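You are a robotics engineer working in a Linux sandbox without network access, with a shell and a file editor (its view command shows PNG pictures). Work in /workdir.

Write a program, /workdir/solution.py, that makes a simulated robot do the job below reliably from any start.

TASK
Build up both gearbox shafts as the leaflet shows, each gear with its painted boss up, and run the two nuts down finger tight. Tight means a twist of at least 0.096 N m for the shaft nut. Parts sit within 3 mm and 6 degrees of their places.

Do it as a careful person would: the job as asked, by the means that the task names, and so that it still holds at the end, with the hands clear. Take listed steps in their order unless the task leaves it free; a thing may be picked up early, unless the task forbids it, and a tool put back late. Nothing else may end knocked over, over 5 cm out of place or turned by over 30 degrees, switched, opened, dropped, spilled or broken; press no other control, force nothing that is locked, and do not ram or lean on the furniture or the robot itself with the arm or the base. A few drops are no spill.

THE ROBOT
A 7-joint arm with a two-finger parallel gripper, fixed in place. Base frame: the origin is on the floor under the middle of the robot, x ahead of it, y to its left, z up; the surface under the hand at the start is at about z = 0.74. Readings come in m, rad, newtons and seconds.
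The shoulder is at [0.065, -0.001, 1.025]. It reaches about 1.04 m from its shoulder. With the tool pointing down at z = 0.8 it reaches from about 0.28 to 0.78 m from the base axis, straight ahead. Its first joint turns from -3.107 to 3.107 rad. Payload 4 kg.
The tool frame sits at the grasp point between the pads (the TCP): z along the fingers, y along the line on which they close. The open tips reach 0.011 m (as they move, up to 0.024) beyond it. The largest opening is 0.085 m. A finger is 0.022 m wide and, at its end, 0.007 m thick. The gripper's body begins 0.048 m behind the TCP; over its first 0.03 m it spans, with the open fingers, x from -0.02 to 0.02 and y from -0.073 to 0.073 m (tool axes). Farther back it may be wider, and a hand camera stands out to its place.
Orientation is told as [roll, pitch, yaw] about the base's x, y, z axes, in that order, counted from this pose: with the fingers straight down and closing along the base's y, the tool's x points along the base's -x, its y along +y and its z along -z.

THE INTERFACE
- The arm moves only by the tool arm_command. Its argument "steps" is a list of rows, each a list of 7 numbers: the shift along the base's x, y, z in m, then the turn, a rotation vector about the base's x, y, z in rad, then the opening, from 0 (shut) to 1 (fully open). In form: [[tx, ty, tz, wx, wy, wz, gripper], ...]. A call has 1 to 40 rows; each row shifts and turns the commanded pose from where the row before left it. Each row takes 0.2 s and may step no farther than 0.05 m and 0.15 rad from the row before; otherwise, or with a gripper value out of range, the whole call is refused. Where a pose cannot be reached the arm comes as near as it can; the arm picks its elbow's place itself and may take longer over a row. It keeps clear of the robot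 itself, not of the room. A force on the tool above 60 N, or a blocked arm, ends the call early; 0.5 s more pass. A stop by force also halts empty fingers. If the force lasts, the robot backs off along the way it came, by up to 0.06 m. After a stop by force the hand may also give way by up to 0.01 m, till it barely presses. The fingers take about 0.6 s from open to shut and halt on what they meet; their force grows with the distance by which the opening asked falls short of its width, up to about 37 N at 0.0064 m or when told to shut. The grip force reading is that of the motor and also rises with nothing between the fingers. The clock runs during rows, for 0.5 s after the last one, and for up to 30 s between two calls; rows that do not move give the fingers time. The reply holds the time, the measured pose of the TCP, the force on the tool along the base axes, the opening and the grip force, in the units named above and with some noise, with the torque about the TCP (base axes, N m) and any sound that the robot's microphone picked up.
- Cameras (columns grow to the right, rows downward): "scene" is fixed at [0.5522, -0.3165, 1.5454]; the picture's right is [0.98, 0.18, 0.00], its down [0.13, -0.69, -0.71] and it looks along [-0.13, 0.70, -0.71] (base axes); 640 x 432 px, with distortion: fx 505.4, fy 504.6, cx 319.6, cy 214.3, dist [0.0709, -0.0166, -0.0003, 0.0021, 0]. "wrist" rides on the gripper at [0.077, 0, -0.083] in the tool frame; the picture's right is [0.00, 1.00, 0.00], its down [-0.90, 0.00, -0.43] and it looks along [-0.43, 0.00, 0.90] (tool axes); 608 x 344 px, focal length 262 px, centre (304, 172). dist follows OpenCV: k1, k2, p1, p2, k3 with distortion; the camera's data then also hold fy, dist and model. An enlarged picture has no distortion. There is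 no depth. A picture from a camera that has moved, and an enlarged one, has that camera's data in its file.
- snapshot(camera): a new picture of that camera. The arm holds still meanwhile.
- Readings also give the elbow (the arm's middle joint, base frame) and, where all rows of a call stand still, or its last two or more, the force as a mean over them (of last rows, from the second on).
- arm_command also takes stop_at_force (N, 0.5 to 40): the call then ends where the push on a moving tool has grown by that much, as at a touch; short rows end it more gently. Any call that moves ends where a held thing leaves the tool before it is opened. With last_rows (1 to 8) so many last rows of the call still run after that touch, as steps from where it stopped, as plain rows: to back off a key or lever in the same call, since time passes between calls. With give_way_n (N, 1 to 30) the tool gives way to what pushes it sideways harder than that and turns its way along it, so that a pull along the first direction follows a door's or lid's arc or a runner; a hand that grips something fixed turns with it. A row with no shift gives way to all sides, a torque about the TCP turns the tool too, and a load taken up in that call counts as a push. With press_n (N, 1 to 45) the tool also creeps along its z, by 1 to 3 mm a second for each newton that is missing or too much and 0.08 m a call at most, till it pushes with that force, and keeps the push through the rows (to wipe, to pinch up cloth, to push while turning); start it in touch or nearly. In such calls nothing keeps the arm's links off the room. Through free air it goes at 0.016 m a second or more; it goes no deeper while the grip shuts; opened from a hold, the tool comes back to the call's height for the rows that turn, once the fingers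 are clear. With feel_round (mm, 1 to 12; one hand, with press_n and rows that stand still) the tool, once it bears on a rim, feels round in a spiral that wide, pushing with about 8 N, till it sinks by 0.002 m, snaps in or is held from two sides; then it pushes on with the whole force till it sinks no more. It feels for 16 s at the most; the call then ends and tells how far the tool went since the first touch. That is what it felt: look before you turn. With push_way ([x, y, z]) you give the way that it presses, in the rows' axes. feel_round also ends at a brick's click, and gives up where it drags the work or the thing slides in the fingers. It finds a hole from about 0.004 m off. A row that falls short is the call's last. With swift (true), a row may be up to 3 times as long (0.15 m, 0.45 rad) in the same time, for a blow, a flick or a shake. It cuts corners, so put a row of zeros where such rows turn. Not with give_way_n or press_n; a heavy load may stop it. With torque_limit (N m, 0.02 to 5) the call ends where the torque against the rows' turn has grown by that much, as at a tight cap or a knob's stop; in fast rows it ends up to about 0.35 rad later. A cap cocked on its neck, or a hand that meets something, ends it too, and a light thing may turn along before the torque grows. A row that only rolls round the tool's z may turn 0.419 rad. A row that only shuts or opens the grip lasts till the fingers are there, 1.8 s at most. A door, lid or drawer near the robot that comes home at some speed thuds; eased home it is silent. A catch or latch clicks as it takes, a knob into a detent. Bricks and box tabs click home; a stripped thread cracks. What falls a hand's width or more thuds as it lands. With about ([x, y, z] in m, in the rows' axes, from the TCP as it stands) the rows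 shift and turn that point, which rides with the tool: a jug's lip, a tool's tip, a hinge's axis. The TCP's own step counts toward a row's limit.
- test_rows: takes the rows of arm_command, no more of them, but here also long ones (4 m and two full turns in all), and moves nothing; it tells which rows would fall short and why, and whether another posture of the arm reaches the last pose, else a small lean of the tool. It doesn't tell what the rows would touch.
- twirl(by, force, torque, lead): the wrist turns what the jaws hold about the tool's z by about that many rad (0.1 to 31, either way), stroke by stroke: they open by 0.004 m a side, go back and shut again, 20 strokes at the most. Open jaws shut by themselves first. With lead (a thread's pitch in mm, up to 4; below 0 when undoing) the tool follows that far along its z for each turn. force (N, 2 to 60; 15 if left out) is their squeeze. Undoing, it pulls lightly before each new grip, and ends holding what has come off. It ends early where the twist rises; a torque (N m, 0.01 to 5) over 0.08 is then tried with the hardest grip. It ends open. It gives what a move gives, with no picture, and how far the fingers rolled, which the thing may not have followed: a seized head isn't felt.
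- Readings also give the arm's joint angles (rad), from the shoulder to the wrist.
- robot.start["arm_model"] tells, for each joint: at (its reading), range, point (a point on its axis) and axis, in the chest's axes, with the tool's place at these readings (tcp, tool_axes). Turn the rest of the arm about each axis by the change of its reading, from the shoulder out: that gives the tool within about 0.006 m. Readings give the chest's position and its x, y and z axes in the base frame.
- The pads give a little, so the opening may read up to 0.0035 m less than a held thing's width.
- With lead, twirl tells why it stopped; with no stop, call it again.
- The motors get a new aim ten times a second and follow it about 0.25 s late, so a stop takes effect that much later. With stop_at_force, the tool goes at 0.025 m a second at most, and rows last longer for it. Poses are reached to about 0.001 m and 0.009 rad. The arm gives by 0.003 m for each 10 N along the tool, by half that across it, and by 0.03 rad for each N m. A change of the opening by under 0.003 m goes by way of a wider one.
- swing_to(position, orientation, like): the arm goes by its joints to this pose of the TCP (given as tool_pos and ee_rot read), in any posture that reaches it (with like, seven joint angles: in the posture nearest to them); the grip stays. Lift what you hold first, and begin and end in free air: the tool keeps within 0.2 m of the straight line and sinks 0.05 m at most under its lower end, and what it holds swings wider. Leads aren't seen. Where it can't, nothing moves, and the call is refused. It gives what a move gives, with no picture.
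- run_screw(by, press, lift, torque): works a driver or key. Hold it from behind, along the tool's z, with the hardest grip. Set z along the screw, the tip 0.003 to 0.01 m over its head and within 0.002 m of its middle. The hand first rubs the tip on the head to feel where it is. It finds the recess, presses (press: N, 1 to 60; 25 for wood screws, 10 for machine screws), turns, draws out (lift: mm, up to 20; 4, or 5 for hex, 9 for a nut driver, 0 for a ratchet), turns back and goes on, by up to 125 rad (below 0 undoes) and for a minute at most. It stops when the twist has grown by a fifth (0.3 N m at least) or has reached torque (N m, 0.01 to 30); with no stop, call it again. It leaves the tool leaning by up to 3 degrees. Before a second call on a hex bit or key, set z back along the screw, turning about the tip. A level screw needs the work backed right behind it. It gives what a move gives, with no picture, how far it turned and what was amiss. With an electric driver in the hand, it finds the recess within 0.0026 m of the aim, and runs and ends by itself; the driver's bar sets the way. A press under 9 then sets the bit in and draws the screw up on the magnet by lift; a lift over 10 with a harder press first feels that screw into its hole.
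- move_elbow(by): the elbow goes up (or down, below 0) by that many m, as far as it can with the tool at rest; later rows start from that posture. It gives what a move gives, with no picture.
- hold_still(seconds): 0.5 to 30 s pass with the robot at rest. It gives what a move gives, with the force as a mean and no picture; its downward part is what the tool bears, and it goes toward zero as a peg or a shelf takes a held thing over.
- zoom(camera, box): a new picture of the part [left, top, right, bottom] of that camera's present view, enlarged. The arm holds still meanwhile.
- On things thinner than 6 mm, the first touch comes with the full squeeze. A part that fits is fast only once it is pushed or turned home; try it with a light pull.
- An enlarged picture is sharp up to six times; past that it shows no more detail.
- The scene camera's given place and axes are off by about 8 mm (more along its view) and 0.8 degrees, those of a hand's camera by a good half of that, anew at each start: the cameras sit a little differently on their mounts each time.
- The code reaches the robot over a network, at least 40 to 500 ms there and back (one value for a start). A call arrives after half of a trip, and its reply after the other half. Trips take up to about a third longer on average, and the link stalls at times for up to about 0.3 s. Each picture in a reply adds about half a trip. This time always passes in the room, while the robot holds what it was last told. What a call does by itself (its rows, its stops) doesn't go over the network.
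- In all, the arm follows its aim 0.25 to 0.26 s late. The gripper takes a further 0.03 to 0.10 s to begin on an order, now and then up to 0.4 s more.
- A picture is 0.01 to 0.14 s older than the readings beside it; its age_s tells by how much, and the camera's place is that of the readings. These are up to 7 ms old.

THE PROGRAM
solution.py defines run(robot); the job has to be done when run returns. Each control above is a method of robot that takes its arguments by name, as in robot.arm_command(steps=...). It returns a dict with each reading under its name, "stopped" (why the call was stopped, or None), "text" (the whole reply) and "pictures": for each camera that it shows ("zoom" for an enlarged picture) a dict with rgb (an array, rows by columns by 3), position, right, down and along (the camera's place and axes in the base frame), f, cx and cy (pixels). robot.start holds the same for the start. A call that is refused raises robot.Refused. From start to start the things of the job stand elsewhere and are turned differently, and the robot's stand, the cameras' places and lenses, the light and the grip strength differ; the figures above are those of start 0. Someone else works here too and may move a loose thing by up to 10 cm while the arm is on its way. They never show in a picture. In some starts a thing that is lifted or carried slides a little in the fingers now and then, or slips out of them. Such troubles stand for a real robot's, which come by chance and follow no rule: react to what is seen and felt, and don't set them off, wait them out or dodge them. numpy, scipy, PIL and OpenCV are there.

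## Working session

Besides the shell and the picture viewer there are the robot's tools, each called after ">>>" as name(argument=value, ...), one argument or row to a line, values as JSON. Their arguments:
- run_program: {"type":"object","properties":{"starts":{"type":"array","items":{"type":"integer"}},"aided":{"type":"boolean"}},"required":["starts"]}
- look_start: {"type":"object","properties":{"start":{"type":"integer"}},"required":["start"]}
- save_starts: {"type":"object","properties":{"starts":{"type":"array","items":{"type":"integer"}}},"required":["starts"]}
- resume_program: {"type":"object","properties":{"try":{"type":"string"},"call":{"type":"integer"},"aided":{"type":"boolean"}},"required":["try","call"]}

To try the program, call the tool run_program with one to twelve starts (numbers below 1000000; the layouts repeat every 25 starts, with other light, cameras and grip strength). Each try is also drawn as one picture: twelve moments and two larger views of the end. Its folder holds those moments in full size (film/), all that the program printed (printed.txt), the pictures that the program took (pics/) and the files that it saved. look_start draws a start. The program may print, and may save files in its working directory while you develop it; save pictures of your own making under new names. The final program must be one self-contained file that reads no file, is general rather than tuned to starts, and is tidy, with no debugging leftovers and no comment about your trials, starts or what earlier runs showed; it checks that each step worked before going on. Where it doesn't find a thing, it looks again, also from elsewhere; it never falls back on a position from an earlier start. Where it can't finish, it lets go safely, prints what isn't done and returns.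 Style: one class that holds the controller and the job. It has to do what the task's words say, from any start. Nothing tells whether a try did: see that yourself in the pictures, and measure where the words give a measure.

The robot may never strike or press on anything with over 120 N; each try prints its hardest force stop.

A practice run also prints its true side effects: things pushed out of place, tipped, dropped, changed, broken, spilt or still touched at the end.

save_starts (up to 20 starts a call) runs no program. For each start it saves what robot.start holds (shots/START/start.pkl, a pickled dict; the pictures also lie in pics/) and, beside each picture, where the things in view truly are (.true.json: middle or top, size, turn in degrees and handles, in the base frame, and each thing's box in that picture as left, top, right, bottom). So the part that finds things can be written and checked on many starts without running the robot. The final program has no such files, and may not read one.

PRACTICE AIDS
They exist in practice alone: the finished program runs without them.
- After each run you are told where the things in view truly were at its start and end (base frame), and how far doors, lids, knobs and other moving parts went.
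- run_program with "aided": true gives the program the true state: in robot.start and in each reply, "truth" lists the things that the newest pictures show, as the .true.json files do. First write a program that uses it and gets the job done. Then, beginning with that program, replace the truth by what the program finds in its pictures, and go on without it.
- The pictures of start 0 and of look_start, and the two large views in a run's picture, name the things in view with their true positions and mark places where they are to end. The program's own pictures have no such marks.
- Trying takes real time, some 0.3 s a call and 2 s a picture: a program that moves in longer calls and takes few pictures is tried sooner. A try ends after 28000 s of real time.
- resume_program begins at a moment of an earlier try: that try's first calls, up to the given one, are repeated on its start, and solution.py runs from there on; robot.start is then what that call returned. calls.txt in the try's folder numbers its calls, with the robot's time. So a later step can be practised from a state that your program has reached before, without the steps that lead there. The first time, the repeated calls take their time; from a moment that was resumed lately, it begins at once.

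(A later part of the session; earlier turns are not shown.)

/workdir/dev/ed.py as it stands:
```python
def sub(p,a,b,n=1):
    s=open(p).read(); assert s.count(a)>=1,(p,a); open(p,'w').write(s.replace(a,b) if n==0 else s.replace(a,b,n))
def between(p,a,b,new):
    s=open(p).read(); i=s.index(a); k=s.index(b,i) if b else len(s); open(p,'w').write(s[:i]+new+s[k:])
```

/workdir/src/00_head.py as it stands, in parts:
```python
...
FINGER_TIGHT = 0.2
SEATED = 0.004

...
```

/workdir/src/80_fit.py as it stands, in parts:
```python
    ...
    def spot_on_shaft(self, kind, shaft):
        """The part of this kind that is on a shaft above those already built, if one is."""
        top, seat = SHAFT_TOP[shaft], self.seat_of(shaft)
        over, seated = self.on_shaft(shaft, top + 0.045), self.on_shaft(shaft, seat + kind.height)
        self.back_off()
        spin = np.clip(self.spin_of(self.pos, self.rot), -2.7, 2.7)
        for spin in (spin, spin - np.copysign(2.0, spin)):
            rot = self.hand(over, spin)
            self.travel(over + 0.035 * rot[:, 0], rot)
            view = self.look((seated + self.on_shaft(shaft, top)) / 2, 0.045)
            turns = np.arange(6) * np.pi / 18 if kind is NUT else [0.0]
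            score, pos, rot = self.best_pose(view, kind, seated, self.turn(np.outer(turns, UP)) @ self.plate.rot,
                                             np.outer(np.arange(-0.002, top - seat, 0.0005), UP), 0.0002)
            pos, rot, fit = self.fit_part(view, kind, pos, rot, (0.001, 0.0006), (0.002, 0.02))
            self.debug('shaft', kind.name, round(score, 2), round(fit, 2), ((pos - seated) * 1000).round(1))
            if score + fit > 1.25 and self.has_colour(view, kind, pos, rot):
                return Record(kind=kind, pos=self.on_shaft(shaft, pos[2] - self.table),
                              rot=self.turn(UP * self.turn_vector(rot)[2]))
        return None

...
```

```bash
cd /workdir; grep -E "^ +# (shift|held|offset|started|shaft|LET)|feel_round" runs/029_start81/trace.txt | sed -E 's/arm_command \{.*\} ->/FEEL/' | cut -c1-420
```

```text
      # held bearing 0.67 0.94 [-0.1 -0.1 -0.4] [ 0.  -0.6 -0. ]
      # offset 1.7
      # shift -0.0324 0.0013 [-62.8  -0.5 121.3] [-0.3, -2.5, 1.6] False
      # shaft bearing 0.87 0.83 [0.3 0.7 1.4]
      # held bearing 0.73 0.92 [-0.1 -0.1 -0.3] [ 0.  -0.8  0. ]
      # offset 0.64
      # shift -0.0324 0.0011 [ 67.7   2.3 133.1] [2.8, 0.6, 2.4] False
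      # shaft bearing 0.81 0.85 [-0.3  0.4  1.6]
      # held nut 0.6 0.98 [ 0.9 -0.2 -1.4] [-0.1  0.4 -0. ]
      # offset 1.96
      # shift -0.0089 0.0064 [-65.9   0.1 150.4] [-0.4, 0.0, 0.3] True
271 t=468.3 [nut I] FEEL [0.3473, 0.4524, 0.9103] [0.0, -0.009, 0.065] F[0.0, 0.08, 3.87] T[0.02, -0.01, -0.07] g0.024 22.3 the tool went since the first touch: [0.0007, 0.0021, -0.0059] / stopped in row 3: it sank and bears again, or is held from two sides; the commanded pose is now the measured one
      # shift -0.0001 0.0001 [-67.    2.1 144.1] [0.7, 0.6, 0.2] False
      # started [-67.5  -1.2 143.1] [-6.6, -5.2, 4.7] None
      # shift 0.001 -0.001 [-67.5  -1.2 143.1] [-5.2, -5.0, 3.7] False
      # shaft nut 0.79 0.98 [ 0.3  0.1 10.3]
      # shaft nut 0.92 0.99 [0.4 0.4 6.7]
      # shaft nut 0.91 0.92 [0.8 0.6 2.8]
      # shaft nut 0.89 0.91 [0.4 0.8 2.5]
      # held nut 0.52 0.93 [ 0.8 -0.1 -1.3] [-0.1  0.2 -0.8]
      # offset 5.76
      # shift -0.009 0.006 [ 65.8   0.4 162.1] [-0.1, 0.3, 1.1] True
327 t=693.7 [nut O] FEEL [0.4408, 0.3591, 0.9246] [-0.006, -0.003, -0.201] F[-0.16, -1.24, 4.36] T[-0.02, 0.0, 0.02] g0.0239 22.2 the tool went since the first touch: [-0.0025, -0.0012, -0.0058] / stopped in row 3: it sank and bears again, or is held from two sides; the commanded pose is now the measured one
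      # shift -0.0002 0.0002 [ 64.8  -2.  156.2] [-0.1, 0.3, 0.4] False
      # started [ 68.3  -0.2 155. ] [5.5, -1.7, 4.7] None
      # shift 0.001 -0.001 [ 68.4  -0.3 155. ] [4.5, -0.5, 4.0] False
      # shaft nut 0.78 0.99 [ 0.1  0.2 10. ]
      # shaft nut 0.88 0.98 [0.5 0.2 6.6]
      # shaft nut 0.85 1.0 [0.5 0.5 2.9]
      # shaft nut 0.85 0.91 [0.1 0.3 2. ]
```

```bash
cd /workdir && python3 - <<'E'
import glob,re,collections,numpy as np
H=collections.defaultdict(list)
for f in sorted(glob.glob('runs/01[678]_*/trace.txt')+glob.glob('runs/02[0579]_*/trace.txt')):
    last={};tag=None
    for l in open(f):
        m=re.search(r't=\S+ \[(.*?)\]',l)
        if m: tag=m.group(1)
        m=re.match(r' +# shaft (\D+) ([\d.]+) ([\d.]+) \[(.*)\]',l)
        if m and float(m.group(2))+float(m.group(3))>1.25: last[tag]=(float(m.group(2))+float(m.group(3)),float(m.group(4).split()[2]))
    for k,v in last.items(): H[k].append(v)
for k,v in H.items():
    v=np.array(v); print(f'{k:15}',len(v),'score min',v[:,0].min().round(2),'height',np.percentile(v[:,1],[0,50,90,100]).round(1))
E
```

```text
red gear I      18 score min 1.76 height [-0.8  0.2  0.8  1.5]
orange gear O   18 score min 1.85 height [0.  0.5 0.8 1.1]
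sleeve I        18 score min 1.37 height [-0.1  0.6  1.   1.4]
sleeve O        18 score min 1.56 height [-0.8 -0.2  0.2  0.4]
yellow gear I   18 score min 1.69 height [-0.8 -0.2  0.3  0.4]
green gear O    18 score min 1.85 height [0.1 0.8 1.  1.1]
thrust ring O   18 score min 1.5 height [-0.9  0.4  1.4  1.6]
blue gear I     18 score min 1.73 height [0.1 0.7 1.  1.2]
purple gear O   18 score min 1.79 height [0.2 0.6 1.  1.2]
bearing I       19 score min 1.56 height [0.2 1.  1.4 1.8]
bearing O       18 score min 1.64 height [0.5 0.8 1.4 1.6]
nut I           17 score min 1.65 height [1.7 2.2 2.5 2.6]
nut O           16 score min 1.65 height [1.8 2.1 2.8 2.9]
```

```bash
cd /workdir && python3 - <<'E'
import glob,re,collections,numpy as np
H=collections.defaultdict(list);C=collections.defaultdict(list);F=collections.defaultdict(list)
for f in sorted(glob.glob('runs/01[678]_*/trace.txt')+glob.glob('runs/02[0-9]_*/trace.txt')):
    for l in open(f):
        m=re.match(r' +# shaft (\D+) ([-\d.]+) ([\d.]+) \[(.*)\]',l)
        if m: H[m.group(1)].append(round(float(m.group(2))+float(m.group(3)),2))
        m=re.match(r' +# close (\D+) ([-\d.]+) ([\d.]+) \[(.*?)\]',l)
        if m: C[m.group(1)].append(round(float(m.group(2))+float(m.group(3)),2))
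        m=re.match(r' +# held (\D+) ([-\d.]+) ([\d.]+) \[(.*?)\]',l)
        if m: F[m.group(1)].append(float(m.group(3)))
for k,v in H.items():
    v=np.sort(v); print(f'{k:12}','shaft neg',v[v<=1.25][-4:],'pos',v[v>1.25][:5],end=' | ')
    v=np.sort(C[k]); print('close neg',v[v<1.1][-3:],'pos',v[v>=1.1][:4],'| held',np.sort(F[k])[:3])
E
grep -l "# shaft sleeve" runs/0[12]*/trace.txt | xargs grep -B1 "# shaft sleeve" | grep -B1 -E "sleeve 0\.[0-5]" | grep -E "pic|sleeve 0\.[3-9]" | sed -E 's/ t=None.*None pic/ pic/' | cut -c1-90 | head -24
```

```text
red gear     shaft neg [0.44 0.46 0.49 0.8 ] pos [1.66 1.73 1.76 1.76 1.78] | close neg [0.04] pos [1.62 1.63 1.65 1.65] | held [0.88 0.9  0.91]
orange gear  shaft neg [0.32 0.33 0.41 0.52] pos [1.85 1.86 1.86 1.87 1.87] | close neg [1.] pos [1.7  1.72 1.74 1.75] | held [0.81 0.87 0.88]
sleeve       shaft neg [0.92 0.94 0.96 0.97] pos [1.37 1.43 1.43 1.43 1.44] | close neg [0.21] pos [1.36 1.4  1.42 1.42] | held [0.84 0.85 0.85]
yellow gear  shaft neg [0.23 0.39 0.4  0.61] pos [1.69 1.75 1.78 1.79 1.79] | close neg [] pos [1.48 1.5  1.56 1.64] | held [0.85 0.86 0.87]
green gear   shaft neg [0.21 0.26 0.4  0.41] pos [1.85 1.85 1.86 1.87 1.87] | close neg [] pos [1.65 1.65 1.68 1.69] | held [0.9  0.91 0.92]
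thrust ring  shaft neg [0.83 0.84 0.86 0.89] pos [1.5  1.52 1.53 1.54 1.54] | close neg [] pos [1.5  1.5  1.55 1.6 ] | held [0.9  0.92 0.93]
blue gear    shaft neg [0.06 0.32 0.33 0.41] pos [1.48 1.63 1.73 1.76 1.78] | close neg [0.08] pos [1.65 1.65 1.66 1.67] | held [0.89 0.9  0.91]
purple gear  shaft neg [0.08 0.23] pos [1.79 1.81 1.82 1.82 1.83] | close neg [] pos [1.54 1.56 1.56 1.64] | held [0.91 0.91 0.92]
bearing      shaft neg [0.69 0.71 0.71 0.72] pos [1.56 1.64 1.66 1.7  1.7 ] | close neg [] pos [1.42 1.42 1.43 1.44] | held [0.86 0.88 0.91]
nut          shaft neg [0.75 0.82 0.85 0.87] pos [1.65 1.65 1.65 1.67 1.67] | close neg [0.06] pos [1.42 1.43 1.44 1.45] | held [0.93 0.95 0.96]
runs/020_start54/trace.txt-112 pic 34
runs/020_start54/trace.txt:      # shaft sleeve 0.31 0.66 [ 0.1  0.3 -2.4]
runs/020_start54/trace.txt-114 pic 35
runs/020_start54/trace.txt-150 pic 42
runs/020_start54/trace.txt:      # shaft sleeve 0.3 0.49 [-0.2  0.2 -2.2]
runs/020_start54/trace.txt-152 pic 43
runs/020_start54/trace.txt:      # shaft sleeve 0.34 0.48 [-0.1  0.7 -2.1]
runs/020_start55/trace.txt-110 pic 33
runs/020_start55/trace.txt:      # shaft sleeve 0.36 0.56 [ 0.5  0.4 -0.7]
runs/020_start55/trace.txt-112 pic 34
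runs/020_start55/trace.txt-147 pic 41
runs/020_start55/trace.txt:      # shaft sleeve 0.36 0.4 [-0.2 -0.1 -2.2]
runs/020_start55/trace.txt-149 pic 42
runs/020_start55/trace.txt:      # shaft sleeve 0.34 0.48 [-0.1  0.9 -2.4]
runs/020_start56/trace.txt-172 pic 48
runs/020_start56/trace.txt:      # shaft sleeve 0.35 0.59 [-0.   0.2 -2. ]
runs/020_start56/trace.txt-174 pic 49
runs/020_start56/trace.txt:      # shaft sleeve 0.35 0.61 [-0.   0.1 -1.8]
runs/020_start56/trace.txt-209 pic 56
runs/020_start56/trace.txt:      # shaft sleeve 0.36 0.48 [-0.4 -0.4 -2.5]
runs/020_start56/trace.txt-211 pic 57
runs/020_start56/trace.txt:      # shaft sleeve 0.34 0.45 [-0.2  0.7 -2.3]
runs/020_start57/trace.txt-126 pic 37
runs/020_start57/trace.txt:      # shaft sleeve 0.33 0.48 [-0.2  0.3 -2.3]
```

```bash
cd /workdir && python3 - <<'E'
exec(open('dev/ed.py').read())
sub('src/00_head.py','SEATED = 0.004','SEATED = 0.005')
sub('src/80_fit.py','score + fit > 1.25','score + fit > 1.2')
E
dev/mk.sh; awk 'length>120' solution.py; grep -c debug solution.py; cp solution.py /tmp/clean_v2.py
```

```text
0
```

>>> run_program(
  starts=[12,13,14,15,16,17],
)

```text
start 12: the program ran to its end; ended at 916 s after 370 calls; force stops 0; side effects: none; picture: runs/030_start12/film.png
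truly, at the start (base frame, m): red marked gear middle [0.463, 0.435, 0.752], turned 148.0 degrees; black spacer sleeve middle [0.704, 0.2, 0.748], turned 138.0 degrees; yellow marked gear middle [0.608, 0.37, 0.751], turned 7.0 degrees; blue marked gear middle [0.487, 0.281, 0.751], turned -67.0 degrees; sealed bearing middle [0.433, 0.156, 0.746], turned 110.0 degrees; orange marked gear middle [0.831, -0.063, 0.752], turned -42.0 degrees; black spacer sleeve middle [0.698, -0.376, 0.748], turned 152.0 degrees; green marked gear middle [0.482, -0.034, 0.752], turned 143.0 degrees; bronze thrust ring middle [0.556, -0.171, 0.745], turned -95.0 degrees; purple marked gear middle [0.452, -0.266, 0.751], turned -90.0 degrees; sealed bearing middle [0.825, -0.316, 0.746], turned 87.0 degrees; shaft nut middle [0.7, 0.062, 0.747], turned 151.0 degrees; shaft nut middle [0.708, -0.043, 0.747], turned 109.0 degrees
truly, at the end (base frame, m): red marked gear middle [0.615, 0.125, 0.788], turned 90.0 degrees; black spacer sleeve middle [0.615, 0.125, 0.808], turned -14.0 degrees; yellow marked gear middle [0.615, 0.125, 0.827], turned -23.0 degrees; blue marked gear middle [0.615, 0.125, 0.849], turned -91.0 degrees; sealed bearing middle [0.615, 0.125, 0.866], turned 80.0 degrees; orange marked gear middle [0.615, -0.007, 0.788], turned -48.0 degrees; green marked gear middle [0.615, -0.007, 0.828], turned 149.0 degrees; bronze thrust ring middle [0.615, -0.007, 0.845], turned -95.0 degrees; purple marked gear middle [0.615, -0.007, 0.861], turned -89.0 degrees; sealed bearing middle [0.615, -0.007, 0.878], turned 88.0 degrees; shaft nut middle [0.615, 0.125, 0.881], turned -71.0 degrees; shaft nut middle [0.615, -0.007, 0.893], turned -145.0 degrees
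Both shafts are built up and both nuts are finger tight.

start 13: the program ran to its end; ended at 959 s after 421 calls; force stops 0; side effects: none; picture: runs/030_start13/film.png
truly, at the start (base frame, m): red marked gear middle [0.481, 0.46, 0.752], turned -45.0 degrees; black spacer sleeve middle [0.306, 0.52, 0.748], turned 18.0 degrees; yellow marked gear middle [0.125, 0.433, 0.751], turned -67.0 degrees; blue marked gear middle [0.725, 0.303, 0.751], turned 1.0 degrees; sealed bearing middle [0.266, 0.263, 0.746], turned 42.0 degrees; orange marked gear middle [0.794, -0.034, 0.752], turned -94.0 degrees; black spacer sleeve middle [0.34, 0.218, 0.748], turned -30.0 degrees; green marked gear middle [0.747, 0.077, 0.752], turned -126.0 degrees; bronze thrust ring middle [0.768, -0.17, 0.745], turned -66.0 degrees; purple marked gear middle [0.472, 0.114, 0.751], turned -40.0 degrees; sealed bearing middle [0.686, 0.13, 0.746], turned 149.0 degrees; shaft nut middle [0.517, 0.4, 0.747], turned 16.0 degrees; shaft nut middle [0.363, 0.476, 0.747], turned -125.0 degrees
truly, at the end (base frame, m): red marked gear middle [0.488, 0.311, 0.788], turned -45.0 degrees; yellow marked gear middle [0.488, 0.311, 0.827], turned -107.0 degrees; blue marked gear middle [0.488, 0.311, 0.849], turned 14.0 degrees; sealed bearing middle [0.488, 0.311, 0.866], turned 6.0 degrees; orange marked gear middle [0.582, 0.218, 0.788], turned -84.0 degrees; black spacer sleeve middle [0.488, 0.311, 0.808], turned -45.0 degrees; green marked gear middle [0.582, 0.218, 0.828], turned -105.0 degrees; bronze thrust ring middle [0.582, 0.218, 0.845], turned -21.0 degrees; purple marked gear middle [0.581, 0.217, 0.861], turned -46.0 degrees; sealed bearing middle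 [0.582, 0.218, 0.878], turned 164.0 degrees; shaft nut middle [0.488, 0.311, 0.881], turned 72.0 degrees; shaft nut middle [0.581, 0.218, 0.893], turned -1.0 degrees
Setback: the bearing is not in the fingers
Setback: the bearing is not in the fingers
Both shafts are built up and both nuts are finger tight.

start 14: the program ran to its end; ended at 1065 s after 428 calls; force stops 0; side effects: none; picture: runs/030_start14/film.png
truly, at the start (base frame, m): red marked gear middle [0.461, 0.33, 0.752], turned 47.0 degrees; black spacer sleeve middle [0.195, 0.571, 0.748], turned -92.0 degrees; yellow marked gear middle [0.21, 0.648, 0.751], turned 45.0 degrees; blue marked gear middle [0.321, 0.596, 0.751], turned 17.0 degrees; sealed bearing middle [0.615, 0.454, 0.746], turned 153.0 degrees; orange marked gear middle [0.597, 0.199, 0.752], turned 14.0 degrees; black spacer sleeve middle [0.317, 0.423, 0.748], turned -67.0 degrees; green marked gear middle [0.734, 0.115, 0.752], turned -27.0 degrees; bronze thrust ring middle [0.86, 0.39, 0.745], turned -22.0 degrees; purple marked gear middle [0.722, 0.39, 0.751], turned -75.0 degrees; sealed bearing middle [0.451, 0.231, 0.746], turned -135.0 degrees; shaft nut middle [0.535, 0.284, 0.747], turned -155.0 degrees; shaft nut middle [0.536, 0.493, 0.747], turned 117.0 degrees
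truly, at the end (base frame, m): red marked gear middle [0.453, 0.488, 0.788], turned 15.0 degrees; yellow marked gear middle [0.453, 0.488, 0.827], turned 29.0 degrees; blue marked gear middle [0.453, 0.488, 0.849], turned 16.0 degrees; sealed bearing middle [0.453, 0.488, 0.866], turned -162.0 degrees; orange marked gear middle [0.546, 0.394, 0.788], turned 30.0 degrees; black spacer sleeve middle [0.453, 0.488, 0.808], turned -87.0 degrees; green marked gear middle [0.546, 0.394, 0.828], turned 14.0 degrees; purple marked gear middle [0.546, 0.395, 0.861], turned -46.0 degrees; sealed bearing middle [0.546, 0.395, 0.878], turned -120.0 degrees; shaft nut middle [0.453, 0.488, 0.881], turned -33.0 degrees; shaft nut middle [0.546, 0.394, 0.893], turned -105.0 degrees; leaflet middle [0.513, 0.771, 0.873], turned -56.0 degrees
Setback: the fingers did not close on the blue gear
Setback: the nut cannot be reached
Setback: the nut cannot be reached
Setback: there is no free way for the hand
Setback: the nut cannot be reached
Setback: the nut cannot be reached
Both shafts are built up and both nuts are finger tight.

start 15: the program ran to its end; ended at 1042 s after 390 calls; force stops 0; side effects: none; picture: runs/030_start15/film.png
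truly, at the start (base frame, m): red marked gear middle [0.451, 0.632, 0.752], turned -131.0 degrees; black spacer sleeve middle [0.272, 0.683, 0.748], turned 170.0 degrees; yellow marked gear middle [0.547, 0.62, 0.751], turned 117.0 degrees; blue marked gear middle [0.598, 0.383, 0.751], turned -22.0 degrees; sealed bearing middle [0.272, 0.328, 0.746], turned -90.0 degrees; orange marked gear middle [0.45, 0.104, 0.752], turned -24.0 degrees; black spacer sleeve middle [0.345, 0.539, 0.748], turned 75.0 degrees; green marked gear middle [0.571, 0.223, 0.752], turned 55.0 degrees; bronze thrust ring middle [0.239, 0.062, 0.745], turned 44.0 degrees; purple marked gear middle [0.702, 0.086, 0.751], turned 33.0 degrees; sealed bearing middle [0.326, 0.199, 0.746], turned -107.0 degrees; shaft nut middle [0.312, 0.633, 0.747], turned -106.0 degrees; shaft nut middle [0.363, 0.343, 0.747], turned 114.0 degrees
truly, at the end (base frame, m): red marked gear middle [0.465, 0.475, 0.788], turned -150.0 degrees; yellow marked gear middle [0.465, 0.475, 0.827], turned 120.0 degrees; blue marked gear middle [0.465, 0.475, 0.849], turned -31.0 degrees; sealed bearing middle [0.465, 0.474, 0.866], turned -91.0 degrees; orange marked gear middle [0.465, 0.343, 0.788], turned -2.0 degrees; green marked gear middle [0.465, 0.343, 0.828], turned 89.0 degrees; bronze thrust ring middle [0.464, 0.343, 0.845], turned 74.0 degrees; purple marked gear middle [0.465, 0.343, 0.861], turned 29.0 degrees; sealed bearing middle [0.465, 0.343, 0.878], turned -106.0 degrees; shaft nut middle [0.465, 0.343, 0.893], turned 16.0 degrees; shaft nut middle [0.465, 0.475, 0.881], turned -94.0 degrees; leaflet middle [0.784, 0.581, 0.873], turned -84.0 degrees
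Setback: the nut is no longer where it was
Both shafts are built up and both nuts are finger tight.

start 16: the program ran to its end; ended at 1115 s after 467 calls; force stops 0; side effects: none; picture: runs/030_start16/film.png
truly, at the start (base frame, m): red marked gear middle [0.37, 0.586, 0.752], turned -28.0 degrees; black spacer sleeve middle [0.542, 0.422, 0.748], turned -33.0 degrees; yellow marked gear middle [0.303, 0.422, 0.751], turned -123.0 degrees; blue marked gear middle [0.216, 0.546, 0.751], turned -58.0 degrees; sealed bearing middle [0.59, 0.38, 0.746], turned 106.0 degrees; orange marked gear middle [0.685, 0.289, 0.752], turned -136.0 degrees; black spacer sleeve middle [0.442, 0.189, 0.748], turned 96.0 degrees; green marked gear middle [0.731, 0.094, 0.752], turned 140.0 degrees; bronze thrust ring middle [0.755, -0.165, 0.745], turned 147.0 degrees; purple marked gear middle [0.672, -0.018, 0.751], turned -20.0 degrees; sealed bearing middle [0.797, -0.089, 0.746], turned -64.0 degrees; shaft nut middle [0.59, 0.075, 0.747], turned -135.0 degrees; shaft nut middle [0.761, 0.18, 0.747], turned 31.0 degrees
truly, at the end (base frame, m): red marked gear middle [0.488, 0.311, 0.788], turned -45.0 degrees; black spacer sleeve middle [0.488, 0.311, 0.808], turned -42.0 degrees; yellow marked gear middle [0.488, 0.311, 0.827], turned -139.0 degrees; blue marked gear middle [0.488, 0.311, 0.849], turned -104.0 degrees; sealed bearing middle [0.488, 0.311, 0.866], turned 121.0 degrees; orange marked gear middle [0.581, 0.218, 0.788], turned -148.0 degrees; green marked gear middle [0.581, 0.218, 0.828], turned 135.0 degrees; bronze thrust ring middle [0.582, 0.218, 0.845], turned -175.0 degrees; purple marked gear middle [0.582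, 0.218, 0.861], turned 16.0 degrees; sealed bearing middle [0.582, 0.218, 0.878], turned -49.0 degrees; shaft nut middle [0.488, 0.311, 0.881], turned 12.0 degrees; shaft nut middle [0.581, 0.218, 0.893], turned 179.0 degrees; leaflet middle [0.57, 0.624, 0.873], turned -41.0 degrees
Both shafts are built up and both nuts are finger tight.

start 17: the program ran to its end; ended at 904 s after 361 calls; force stops 0; side effects: none; picture: runs/030_start17/film.png
truly, at the start (base frame, m): red marked gear middle [0.224, 0.383, 0.752], turned 173.0 degrees; black spacer sleeve middle [0.342, 0.53, 0.748], turned -49.0 degrees; yellow marked gear middle [0.422, 0.441, 0.751], turned 142.0 degrees; blue marked gear middle [0.616, 0.389, 0.751], turned 96.0 degrees; sealed bearing middle [0.458, 0.215, 0.746], turned 43.0 degrees; orange marked gear middle [0.736, 0.367, 0.752], turned 135.0 degrees; black spacer sleeve middle [0.681, 0.226, 0.748], turned 144.0 degrees; green marked gear middle [0.75, 0.095, 0.752], turned -86.0 degrees; bronze thrust ring middle [0.525, 0.152, 0.745], turned -69.0 degrees; purple marked gear middle [0.856, 0.058, 0.751], turned -85.0 degrees; sealed bearing middle [0.884, 0.189, 0.746], turned 137.0 degrees; shaft nut middle [0.405, 0.302, 0.747], turned 140.0 degrees; shaft nut middle [0.316, 0.41, 0.747], turned -69.0 degrees
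truly, at the end (base frame, m): red marked gear middle [0.488, 0.382, 0.788], turned 135.0 degrees; black spacer sleeve middle [0.488, 0.381, 0.808], turned -58.0 degrees; yellow marked gear middle [0.488, 0.382, 0.827], turned 38.0 degrees; blue marked gear middle [0.488, 0.381, 0.849], turned 136.0 degrees; sealed bearing middle [0.488, 0.382, 0.866], turned 58.0 degrees; orange marked gear middle [0.581, 0.288, 0.788], turned 120.0 degrees; black spacer sleeve middle [0.581, 0.288, 0.808], turned 167.0 degrees; green marked gear middle [0.581, 0.288, 0.828], turned -46.0 degrees; bronze thrust ring middle [0.581, 0.288, 0.845], turned -54.0 degrees; purple marked gear middle [0.581, 0.289, 0.861], turned -44.0 degrees; sealed bearing middle [0.582, 0.289, 0.878], turned 152.0 degrees; shaft nut middle [0.488, 0.382, 0.881], turned -42.0 degrees; shaft nut middle [0.581, 0.288, 0.893], turned 5.0 degrees
Both shafts are built up and both nuts are finger tight.
```

```bash
cd /workdir && ls && ls runs | tail -20 && ls runs/030_start14 && cat runs/030_start14/printed.txt && wc -l src/* solution.py
```

```text
__pycache__
dev
pics
runs
shots
solution.py
src
start0
023_start53
024_start53
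025_start29
025_start58
026_start75
026_start76
026_start77
026_start78
026_start80
026_start81
027_start81
027_start82
028_start81
029_start81
030_start12
030_start13
030_start14
030_start15
030_start16
030_start17
calls.txt
film
film.png
pics
printed.txt
solution.py
Setback: the fingers did not close on the blue gear
Setback: the nut cannot be reached
Setback: the nut cannot be reached
Setback: there is no free way for the hand
Setback: the nut cannot be reached
Setback: the nut cannot be reached
Both shafts are built up and both nuts are finger tight.
    94 src/00_head.py
    37 src/10_geom.py
   142 src/20_motion.py
    97 src/30_camera.py
   148 src/40_plate.py
    41 src/45_leaflet.py
   124 src/50_parts.py
   110 src/60_room.py
   211 src/70_pick.py
   176 src/75_stray.py
   110 src/80_fit.py
    94 src/85_job.py
     4 src/99_run.py
  1376 solution.py
  2764 total
```

```bash
cd /workdir && cat src/00_head* src/10_geom* src/20_motion*
```

```text
"""Builds both gearbox shafts as the leaflet shows and runs the two nuts down finger tight."""

from itertools import product
from types import SimpleNamespace as Record

import cv2
import numpy as np
from scipy.optimize import least_squares
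from scipy.spatial.transform import Rotation

UP = np.array([0.0, 0.0, 1.0])
FINGERS_DOWN = np.diag([-1.0, 1.0, -1.0])
FULL_GAP = 0.085
TABLE_GUESS = 0.74

# The base plate in its own frame: x from INPUT to OUTPUT, y away from the lettering, z up from the table.
PLATE_HALF = (0.130, 0.045)
PLATE_TOP = 0.012
COLLAR_TOP = 0.036
LETTERING = (-0.042, -0.027)
WORK_HALF = (0.52, 0.32)
SHAFT_X = {"INPUT": -0.066, "OUTPUT": 0.066}
SHAFT_TOP = {"INPUT": 0.150, "OUTPUT": 0.162}
TIP_RADIUS = 0.005
THREAD_PITCH = 0.00175
FINGER_TIGHT = 0.2
SEATED = 0.005

LEAFLET_SIZE = (0.421, 0.300)
LEAFLET_LEAN = 0.523
LEAFLET_FOOT = 0.005

# The parts. grip: the radius at which the fingers hold it; shoulder: the height of a gear's teeth; rims: the
# circles that show on its top, a chamfer's depth below it; face: the band of that top whose colour tells it.
KINDS = {kind.name: kind for kind in (
    Record(name="red gear", height=0.024, radius=0.0205, grip=0.0152, shoulder=0.014, teeth=19, splined=True,
           rims=(0.01236, 0.0150), chamfer=0.0, face=(0.0130, 0.0144), hue=(-35, 12)),
    Record(name="orange gear", height=0.024, radius=0.0365, grip=0.0212, shoulder=0.012, teeth=35, splined=False,
           rims=(0.0110, 0.01455, 0.0210), chamfer=0.0, face=(0.0155, 0.0200), hue=(10, 36)),
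    Record(name="yellow gear", height=0.022, radius=0.0245, grip=0.0192, shoulder=0.012, teeth=23, splined=False,
           rims=(0.0110, 0.0190), chamfer=0.0, face=(0.0135, 0.0182), hue=(36, 75)),
    Record(name="green gear", height=0.024, radius=0.0325, grip=0.0212, shoulder=0.012, teeth=31, splined=True,
           rims=(0.01455, 0.0210), chamfer=0.0, face=(0.0155, 0.0200), hue=(100, 170)),
    Record(name="blue gear", height=0.022, radius=0.0295, grip=0.0212, shoulder=0.012, teeth=28, splined=True,
           rims=(0.01455, 0.0210), chamfer=0.0, face=(0.0155, 0.0200), hue=(200, 245)),
    Record(name="purple gear", height=0.022, radius=0.0275, grip=0.0212, shoulder=0.012, teeth=26, splined=True,
           rims=(0.01455, 0.0210), chamfer=0.0, face=(0.0155, 0.0200), hue=(245, 310)),
    Record(name="sleeve", height=0.016, radius=0.014, grip=0.014, shoulder=0.0, teeth=0, splined=False,
           rims=(0.01045, 0.0140), chamfer=0.0007, face=(0.0116, 0.0129), hue=None),
    Record(name="thrust ring", height=0.010, radius=0.020, grip=0.020, shoulder=0.0, teeth=0, splined=False,
           rims=(0.01045, 0.0200), chamfer=0.0007, face=(0.0120, 0.0188), hue=(30, 110)),
    Record(name="bearing", height=0.013, radius=0.021, grip=0.021, shoulder=0.0, teeth=0, splined=False,
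           rims=(0.00785, 0.0115, 0.0175, 0.0210), chamfer=0.0006, face=(0.0130, 0.0160), hue=None),
    Record(name="nut", height=0.014, radius=0.01386, grip=0.012, shoulder=0.0, teeth=0, splined=False,
           rims=(0.0064, 0.0126), chamfer=0.0, face=(0.0080, 0.0110), hue=(30, 110)))}
NUT = KINDS["nut"]
# One of the six grooves of a splined bore, as the x and y of its corners.
GROOVE = ((0.0081, -0.003), (0.0102, -0.003), (0.0102, 0.003), (0.0081, 0.003))

# The leaflet's steps, in its order.
STEPS = (("red gear", "INPUT"), ("orange gear", "OUTPUT"), ("sleeve", "INPUT"), ("sleeve", "OUTPUT"),
         ("yellow gear", "INPUT"), ("green gear", "OUTPUT"), ("thrust ring", "OUTPUT"),
         ("blue gear", "INPUT"), ("purple gear", "OUTPUT"), ("bearing", "INPUT"), ("bearing", "OUTPUT"),
         ("nut", "INPUT"), ("nut", "OUTPUT"))


class Setback(Exception):
    """A step did not work out."""


class GearboxJob:
    """The controller of the arm, its vision and the assembly job."""

    def __init__(self, robot):
        self.robot = robot
        self.take(robot.start)
        self.gap = FULL_GAP
        self.table = TABLE_GUESS
        self.plate = self.leaflet = None
        self.white = np.ones(3)
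        self.loose, self.examined, self.held, self.shapes = [], [], None, {}
        self.troubled, self.fumbles = False, 0
        self.stacks = {shaft: [] for shaft in SHAFT_X}
        model, chest = robot.start["arm_model"], np.array(robot.start["chest position"])
        self.arm = Record(at=np.array(model["at"]), limits=np.array(model["range"]),
                          points=np.array(model["point"]) + chest, axes=self.unit(np.array(model["axis"])),
                          tcp=np.array(model["tcp"]) + chest, rot=np.array(model["tool_axes"]).T)
        picture = robot.start["pictures"]["wrist"]
        self.frame_size = picture["rgb"].shape[1::-1]
        self.lens = (picture["f"], picture["cx"], picture["cy"])
        axes = np.column_stack([picture[key] for key in ("right", "down", "along")])
        self.mount = Record(pos=self.rot.T @ (picture["position"] - self.pos),
                            rot=Rotation.from_matrix(self.rot.T @ axes).as_matrix())

    # ------------------------------------------------------------------ geometry

    @staticmethod
    def unit(v):
        return v / np.linalg.norm(v, axis=-1, keepdims=True)

    @staticmethod
    def wrap(angle, period=2 * np.pi):
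        return (angle + period / 2) % period - period / 2

    @staticmethod
    def turn(vector):
        return Rotation.from_rotvec(vector).as_matrix()

    @staticmethod
    def turn_vector(matrix):
        return Rotation.from_matrix(matrix).as_rotvec()

    @staticmethod
    def circle(radius, z, count=48, x=0.0, y=0.0):
        """An outline is an array of rows: a point and the tangent there."""
        a = np.arange(count) * 2 * np.pi / count
        return np.column_stack([x + radius * np.cos(a), y + radius * np.sin(a), np.full(count, z),
                                -np.sin(a), np.cos(a), np.zeros(count)])

    def polygon(self, corners, spacing):
        sides = []
        for a, b in zip(corners, np.roll(corners, -1, axis=0)):
            count = max(2, round(np.linalg.norm(b - a) / spacing))
            share = (np.arange(count)[:, None] + 1) / (count + 1)
            sides.append(np.hstack([a + share * (b - a), np.tile(self.unit(b - a), (count, 1))]))
        return np.vstack(sides)

    @staticmethod
    def placed(outline, pos, rot):
        return np.hstack([outline[:, :3] @ rot.T + pos, outline[:, 3:] @ rot.T])

    # ------------------------------------------------------------------ the arm

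    @property
    def pos(self):
        return np.array(self.reading["tool_pos"])

    @property
    def rot(self):
        return Rotation.from_euler("xyz", self.reading["ee_rot"]).as_matrix() @ FINGERS_DOWN

    def bearing_of(self, point):
        return np.arctan2(*(np.asarray(point)[:2] - self.arm.points[0, :2])[::-1])

    def hand(self, point, spin, lean=0.0):
        """Tool axes at a point: leaning away from the robot; at spin 0 the camera is on the far side."""
        return self.turn(UP * self.bearing_of(point)) @ self.turn([0, -lean, 0]) \
            @ self.turn(UP * (spin + np.pi)) @ FINGERS_DOWN

    def forward(self, joints):
        rot, shift, points, axes = np.eye(3), np.zeros(3), [], []
        for point, axis, step in zip(self.arm.points, self.arm.axes,
                                     self.turn(self.arm.axes * (joints - self.arm.at)[:, None])):
            points.append(rot @ point + shift)
            axes.append(rot @ axis)
            shift, rot = shift + rot @ (point - step @ point), rot @ step
        return rot @ self.arm.tcp + shift, rot @ self.arm.rot, np.array(points), np.array(axes)

    def wrist_of(self, pos, rot):
        return pos - rot[:, 2] * np.linalg.norm(self.arm.tcp - self.arm.points[5])

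    def spin_of(self, pos, rot):
        """About the angle of the last joint in the elbow-up posture."""
        bearing = self.bearing_of(self.wrist_of(pos, rot))
        side = np.array([-np.sin(bearing), np.cos(bearing), 0.0])
        return np.arctan2(rot[:, 0] @ side, -rot[:, 1] @ side)

    def posture(self, pos, rot):
        """Elbow-up joint angles for a pose of the tool."""
        joints = np.array([self.bearing_of(self.wrist_of(pos, rot)), 0.7, 0, 1.2, 0, 1.2, self.spin_of(pos, rot)])
        for _ in range(40):
            at, axes_at, points, axes = self.forward(joints)
            miss = np.r_[pos - at, 0.3 * self.turn_vector(rot @ axes_at.T)]
            if np.linalg.norm(miss) < 2e-4:
                break
            jacobian = np.vstack([np.cross(axes, at - points).T, 0.3 * axes.T]) * [1, 1, 0, 1, 1, 1, 1]
            step = jacobian.T @ np.linalg.solve(jacobian @ jacobian.T + 1e-4 * np.eye(6), miss)
            joints += step * min(1.0, 0.4 / np.abs(step).max())
        return joints

    def in_reach(self, pos, rot):
        stretch = np.linalg.norm(self.wrist_of(pos, rot) - self.arm.points[0] - [0, 0, 0.128])
        return 0.28 < stretch < 0.715 and abs(self.spin_of(pos, rot)) < 2.85

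    def comfortable(self, pos, rot):
        """Whether the joints are well inside their ranges at a pose, with the wrist bent."""
        if not self.in_reach(pos, rot):
            return False
        joints = self.posture(pos, rot)
        return joints[5] > 0.25 and abs(joints[4]) < 1.2 and (np.abs(joints) < self.arm.limits[:, 1] - 0.15).all()

    def take(self, reading):
        """Keeps the reply of a control that leaves the commanded pose where the tool is."""
        self.reading = reading
        self.aim = (self.pos, self.rot)

    def command(self, rows, **options):
        """Sends rows of shift and turn with the present opening; returns why it ended early, if it did."""
        opening, stopped = float(np.clip(self.gap / FULL_GAP, 0, 1)), None
        yielding = "give_way_n" in options or "press_n" in options
        for first in range(0, len(rows), 40):
            steps = [[*map(float, row), opening] for row in rows[first:first + 40]]
            self.reading = self.robot.arm_command(steps=steps, **options)
            for step in steps:
                self.aim = (self.aim[0] + step[:3], self.turn(step[3:6]) @ self.aim[1])
            short = np.linalg.norm(self.aim[0] - self.pos) > 0.008 \
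                or np.linalg.norm(self.turn_vector(self.aim[1] @ self.rot.T)) > 0.08
            stopped = self.reading["stopped"] or ("the arm fell short" if short and not yielding else None)
            if stopped or yielding:
                self.take(self.reading)
            self.check_grip()
            if stopped:
                break
        return stopped

    def check_grip(self):
        """Notices when the held part is gone; it is then looked for under the hand first."""
        if self.held and (self.reading["finger_gap"] < self.gap + 0.004
                          or "left the tool" in (self.reading["stopped"] or "")):
            kind, self.held = self.held.kind, None
            self.loose.append(Record(kind=kind, pos=np.array([*self.pos[:2], self.table + kind.height]), rot=np.eye(3)))
            raise Setback(f"the {kind.name} is not in the fingers")

    def swing_over(self, bearing):
        """Rises well above the table and swings by the joints to a place in some direction, elbow up."""
        self.move(*self.raised(self.pos, self.rot, self.table + 0.41))
        pos = self.arm.points[0] * [1, 1, 0] + self.turn(UP * bearing) @ [0.5, 0, self.table + 0.41]
        rot = self.hand(pos, 0.0, 0.3)
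        self.take(self.robot.swing_to(position=pos.tolist(), like=self.posture(pos, rot).tolist(),
                                      orientation=Rotation.from_matrix(rot @ FINGERS_DOWN).as_euler("xyz").tolist()))

    def between(self, start, end, shares):
        """Poses on the way from one pose to another; the hand spins the way its last joint allows."""
        (pos0, rot0), (pos1, rot1) = start, end
        spin0, spin1 = self.spin_of(pos0, rot0), self.spin_of(pos1, rot1)
        base0, base1 = rot0 @ self.turn(UP * spin0), rot1 @ self.turn(UP * spin1)
        change = self.turn_vector(base1 @ base0.T)
        return [(pos0 + s * (pos1 - pos0),
                 self.turn(s * change) @ base0 @ self.turn(-UP * (spin0 + s * (spin1 - spin0)))) for s in shares]

    def move(self, pos, rot=None, stride=0.035, **options):
        """A straight move that starts and ends softly."""
        start, end = self.aim, (np.asarray(pos), self.aim[1] if rot is None else rot)
        probe = self.between(start, end, (0.0, 0.01))
        angle = 100 * np.linalg.norm(self.turn_vector(probe[1][1] @ probe[0][1].T))
        count = int(np.ceil(max(np.linalg.norm(end[0] - start[0]) / stride, angle / 0.12, 1)))
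        weights = np.r_[0.3, 0.7, np.ones(count - 1), 0.7, 0.3] if count > 1 else np.ones(1)
        poses = self.between(start, end, np.r_[0, np.cumsum(weights) / weights.sum()])
        rows = [np.r_[b[0] - a[0], self.turn_vector(b[1] @ a[1].T)] for a, b in zip(poses, poses[1:])]
        stopped = self.command(rows + [np.zeros(6)], **options)
        # The joints stick by a little, so one reading only partly tells where the arm is aimed.
        self.aim = self.between(self.aim, (self.pos, self.rot), (0.35,))[0]
        return stopped

    def settle(self, pos, rot):
        """A move that is repeated until the readings agree with its end."""
        for _ in range(3):
            stopped = self.move(pos, rot)
            if stopped or np.abs(pos - self.pos).max() < 0.0007:
                return stopped

    def unwind(self):
        """Brings the last joint to the middle of its range and the elbow up."""
        angle = self.reading["joint angles"][6]
        count = int(abs(angle) / 0.4) + 1
        self.command([np.r_[0, 0, 0, self.rot[:, 2] * angle / count]] * count)
        if abs(self.reading["joint angles"][2]) > 0.45:
            self.take(self.robot.move_elbow(by=0.3))

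    def set_gap(self, gap):
        self.gap = gap
        return self.command([np.zeros(6)] * 3)
```

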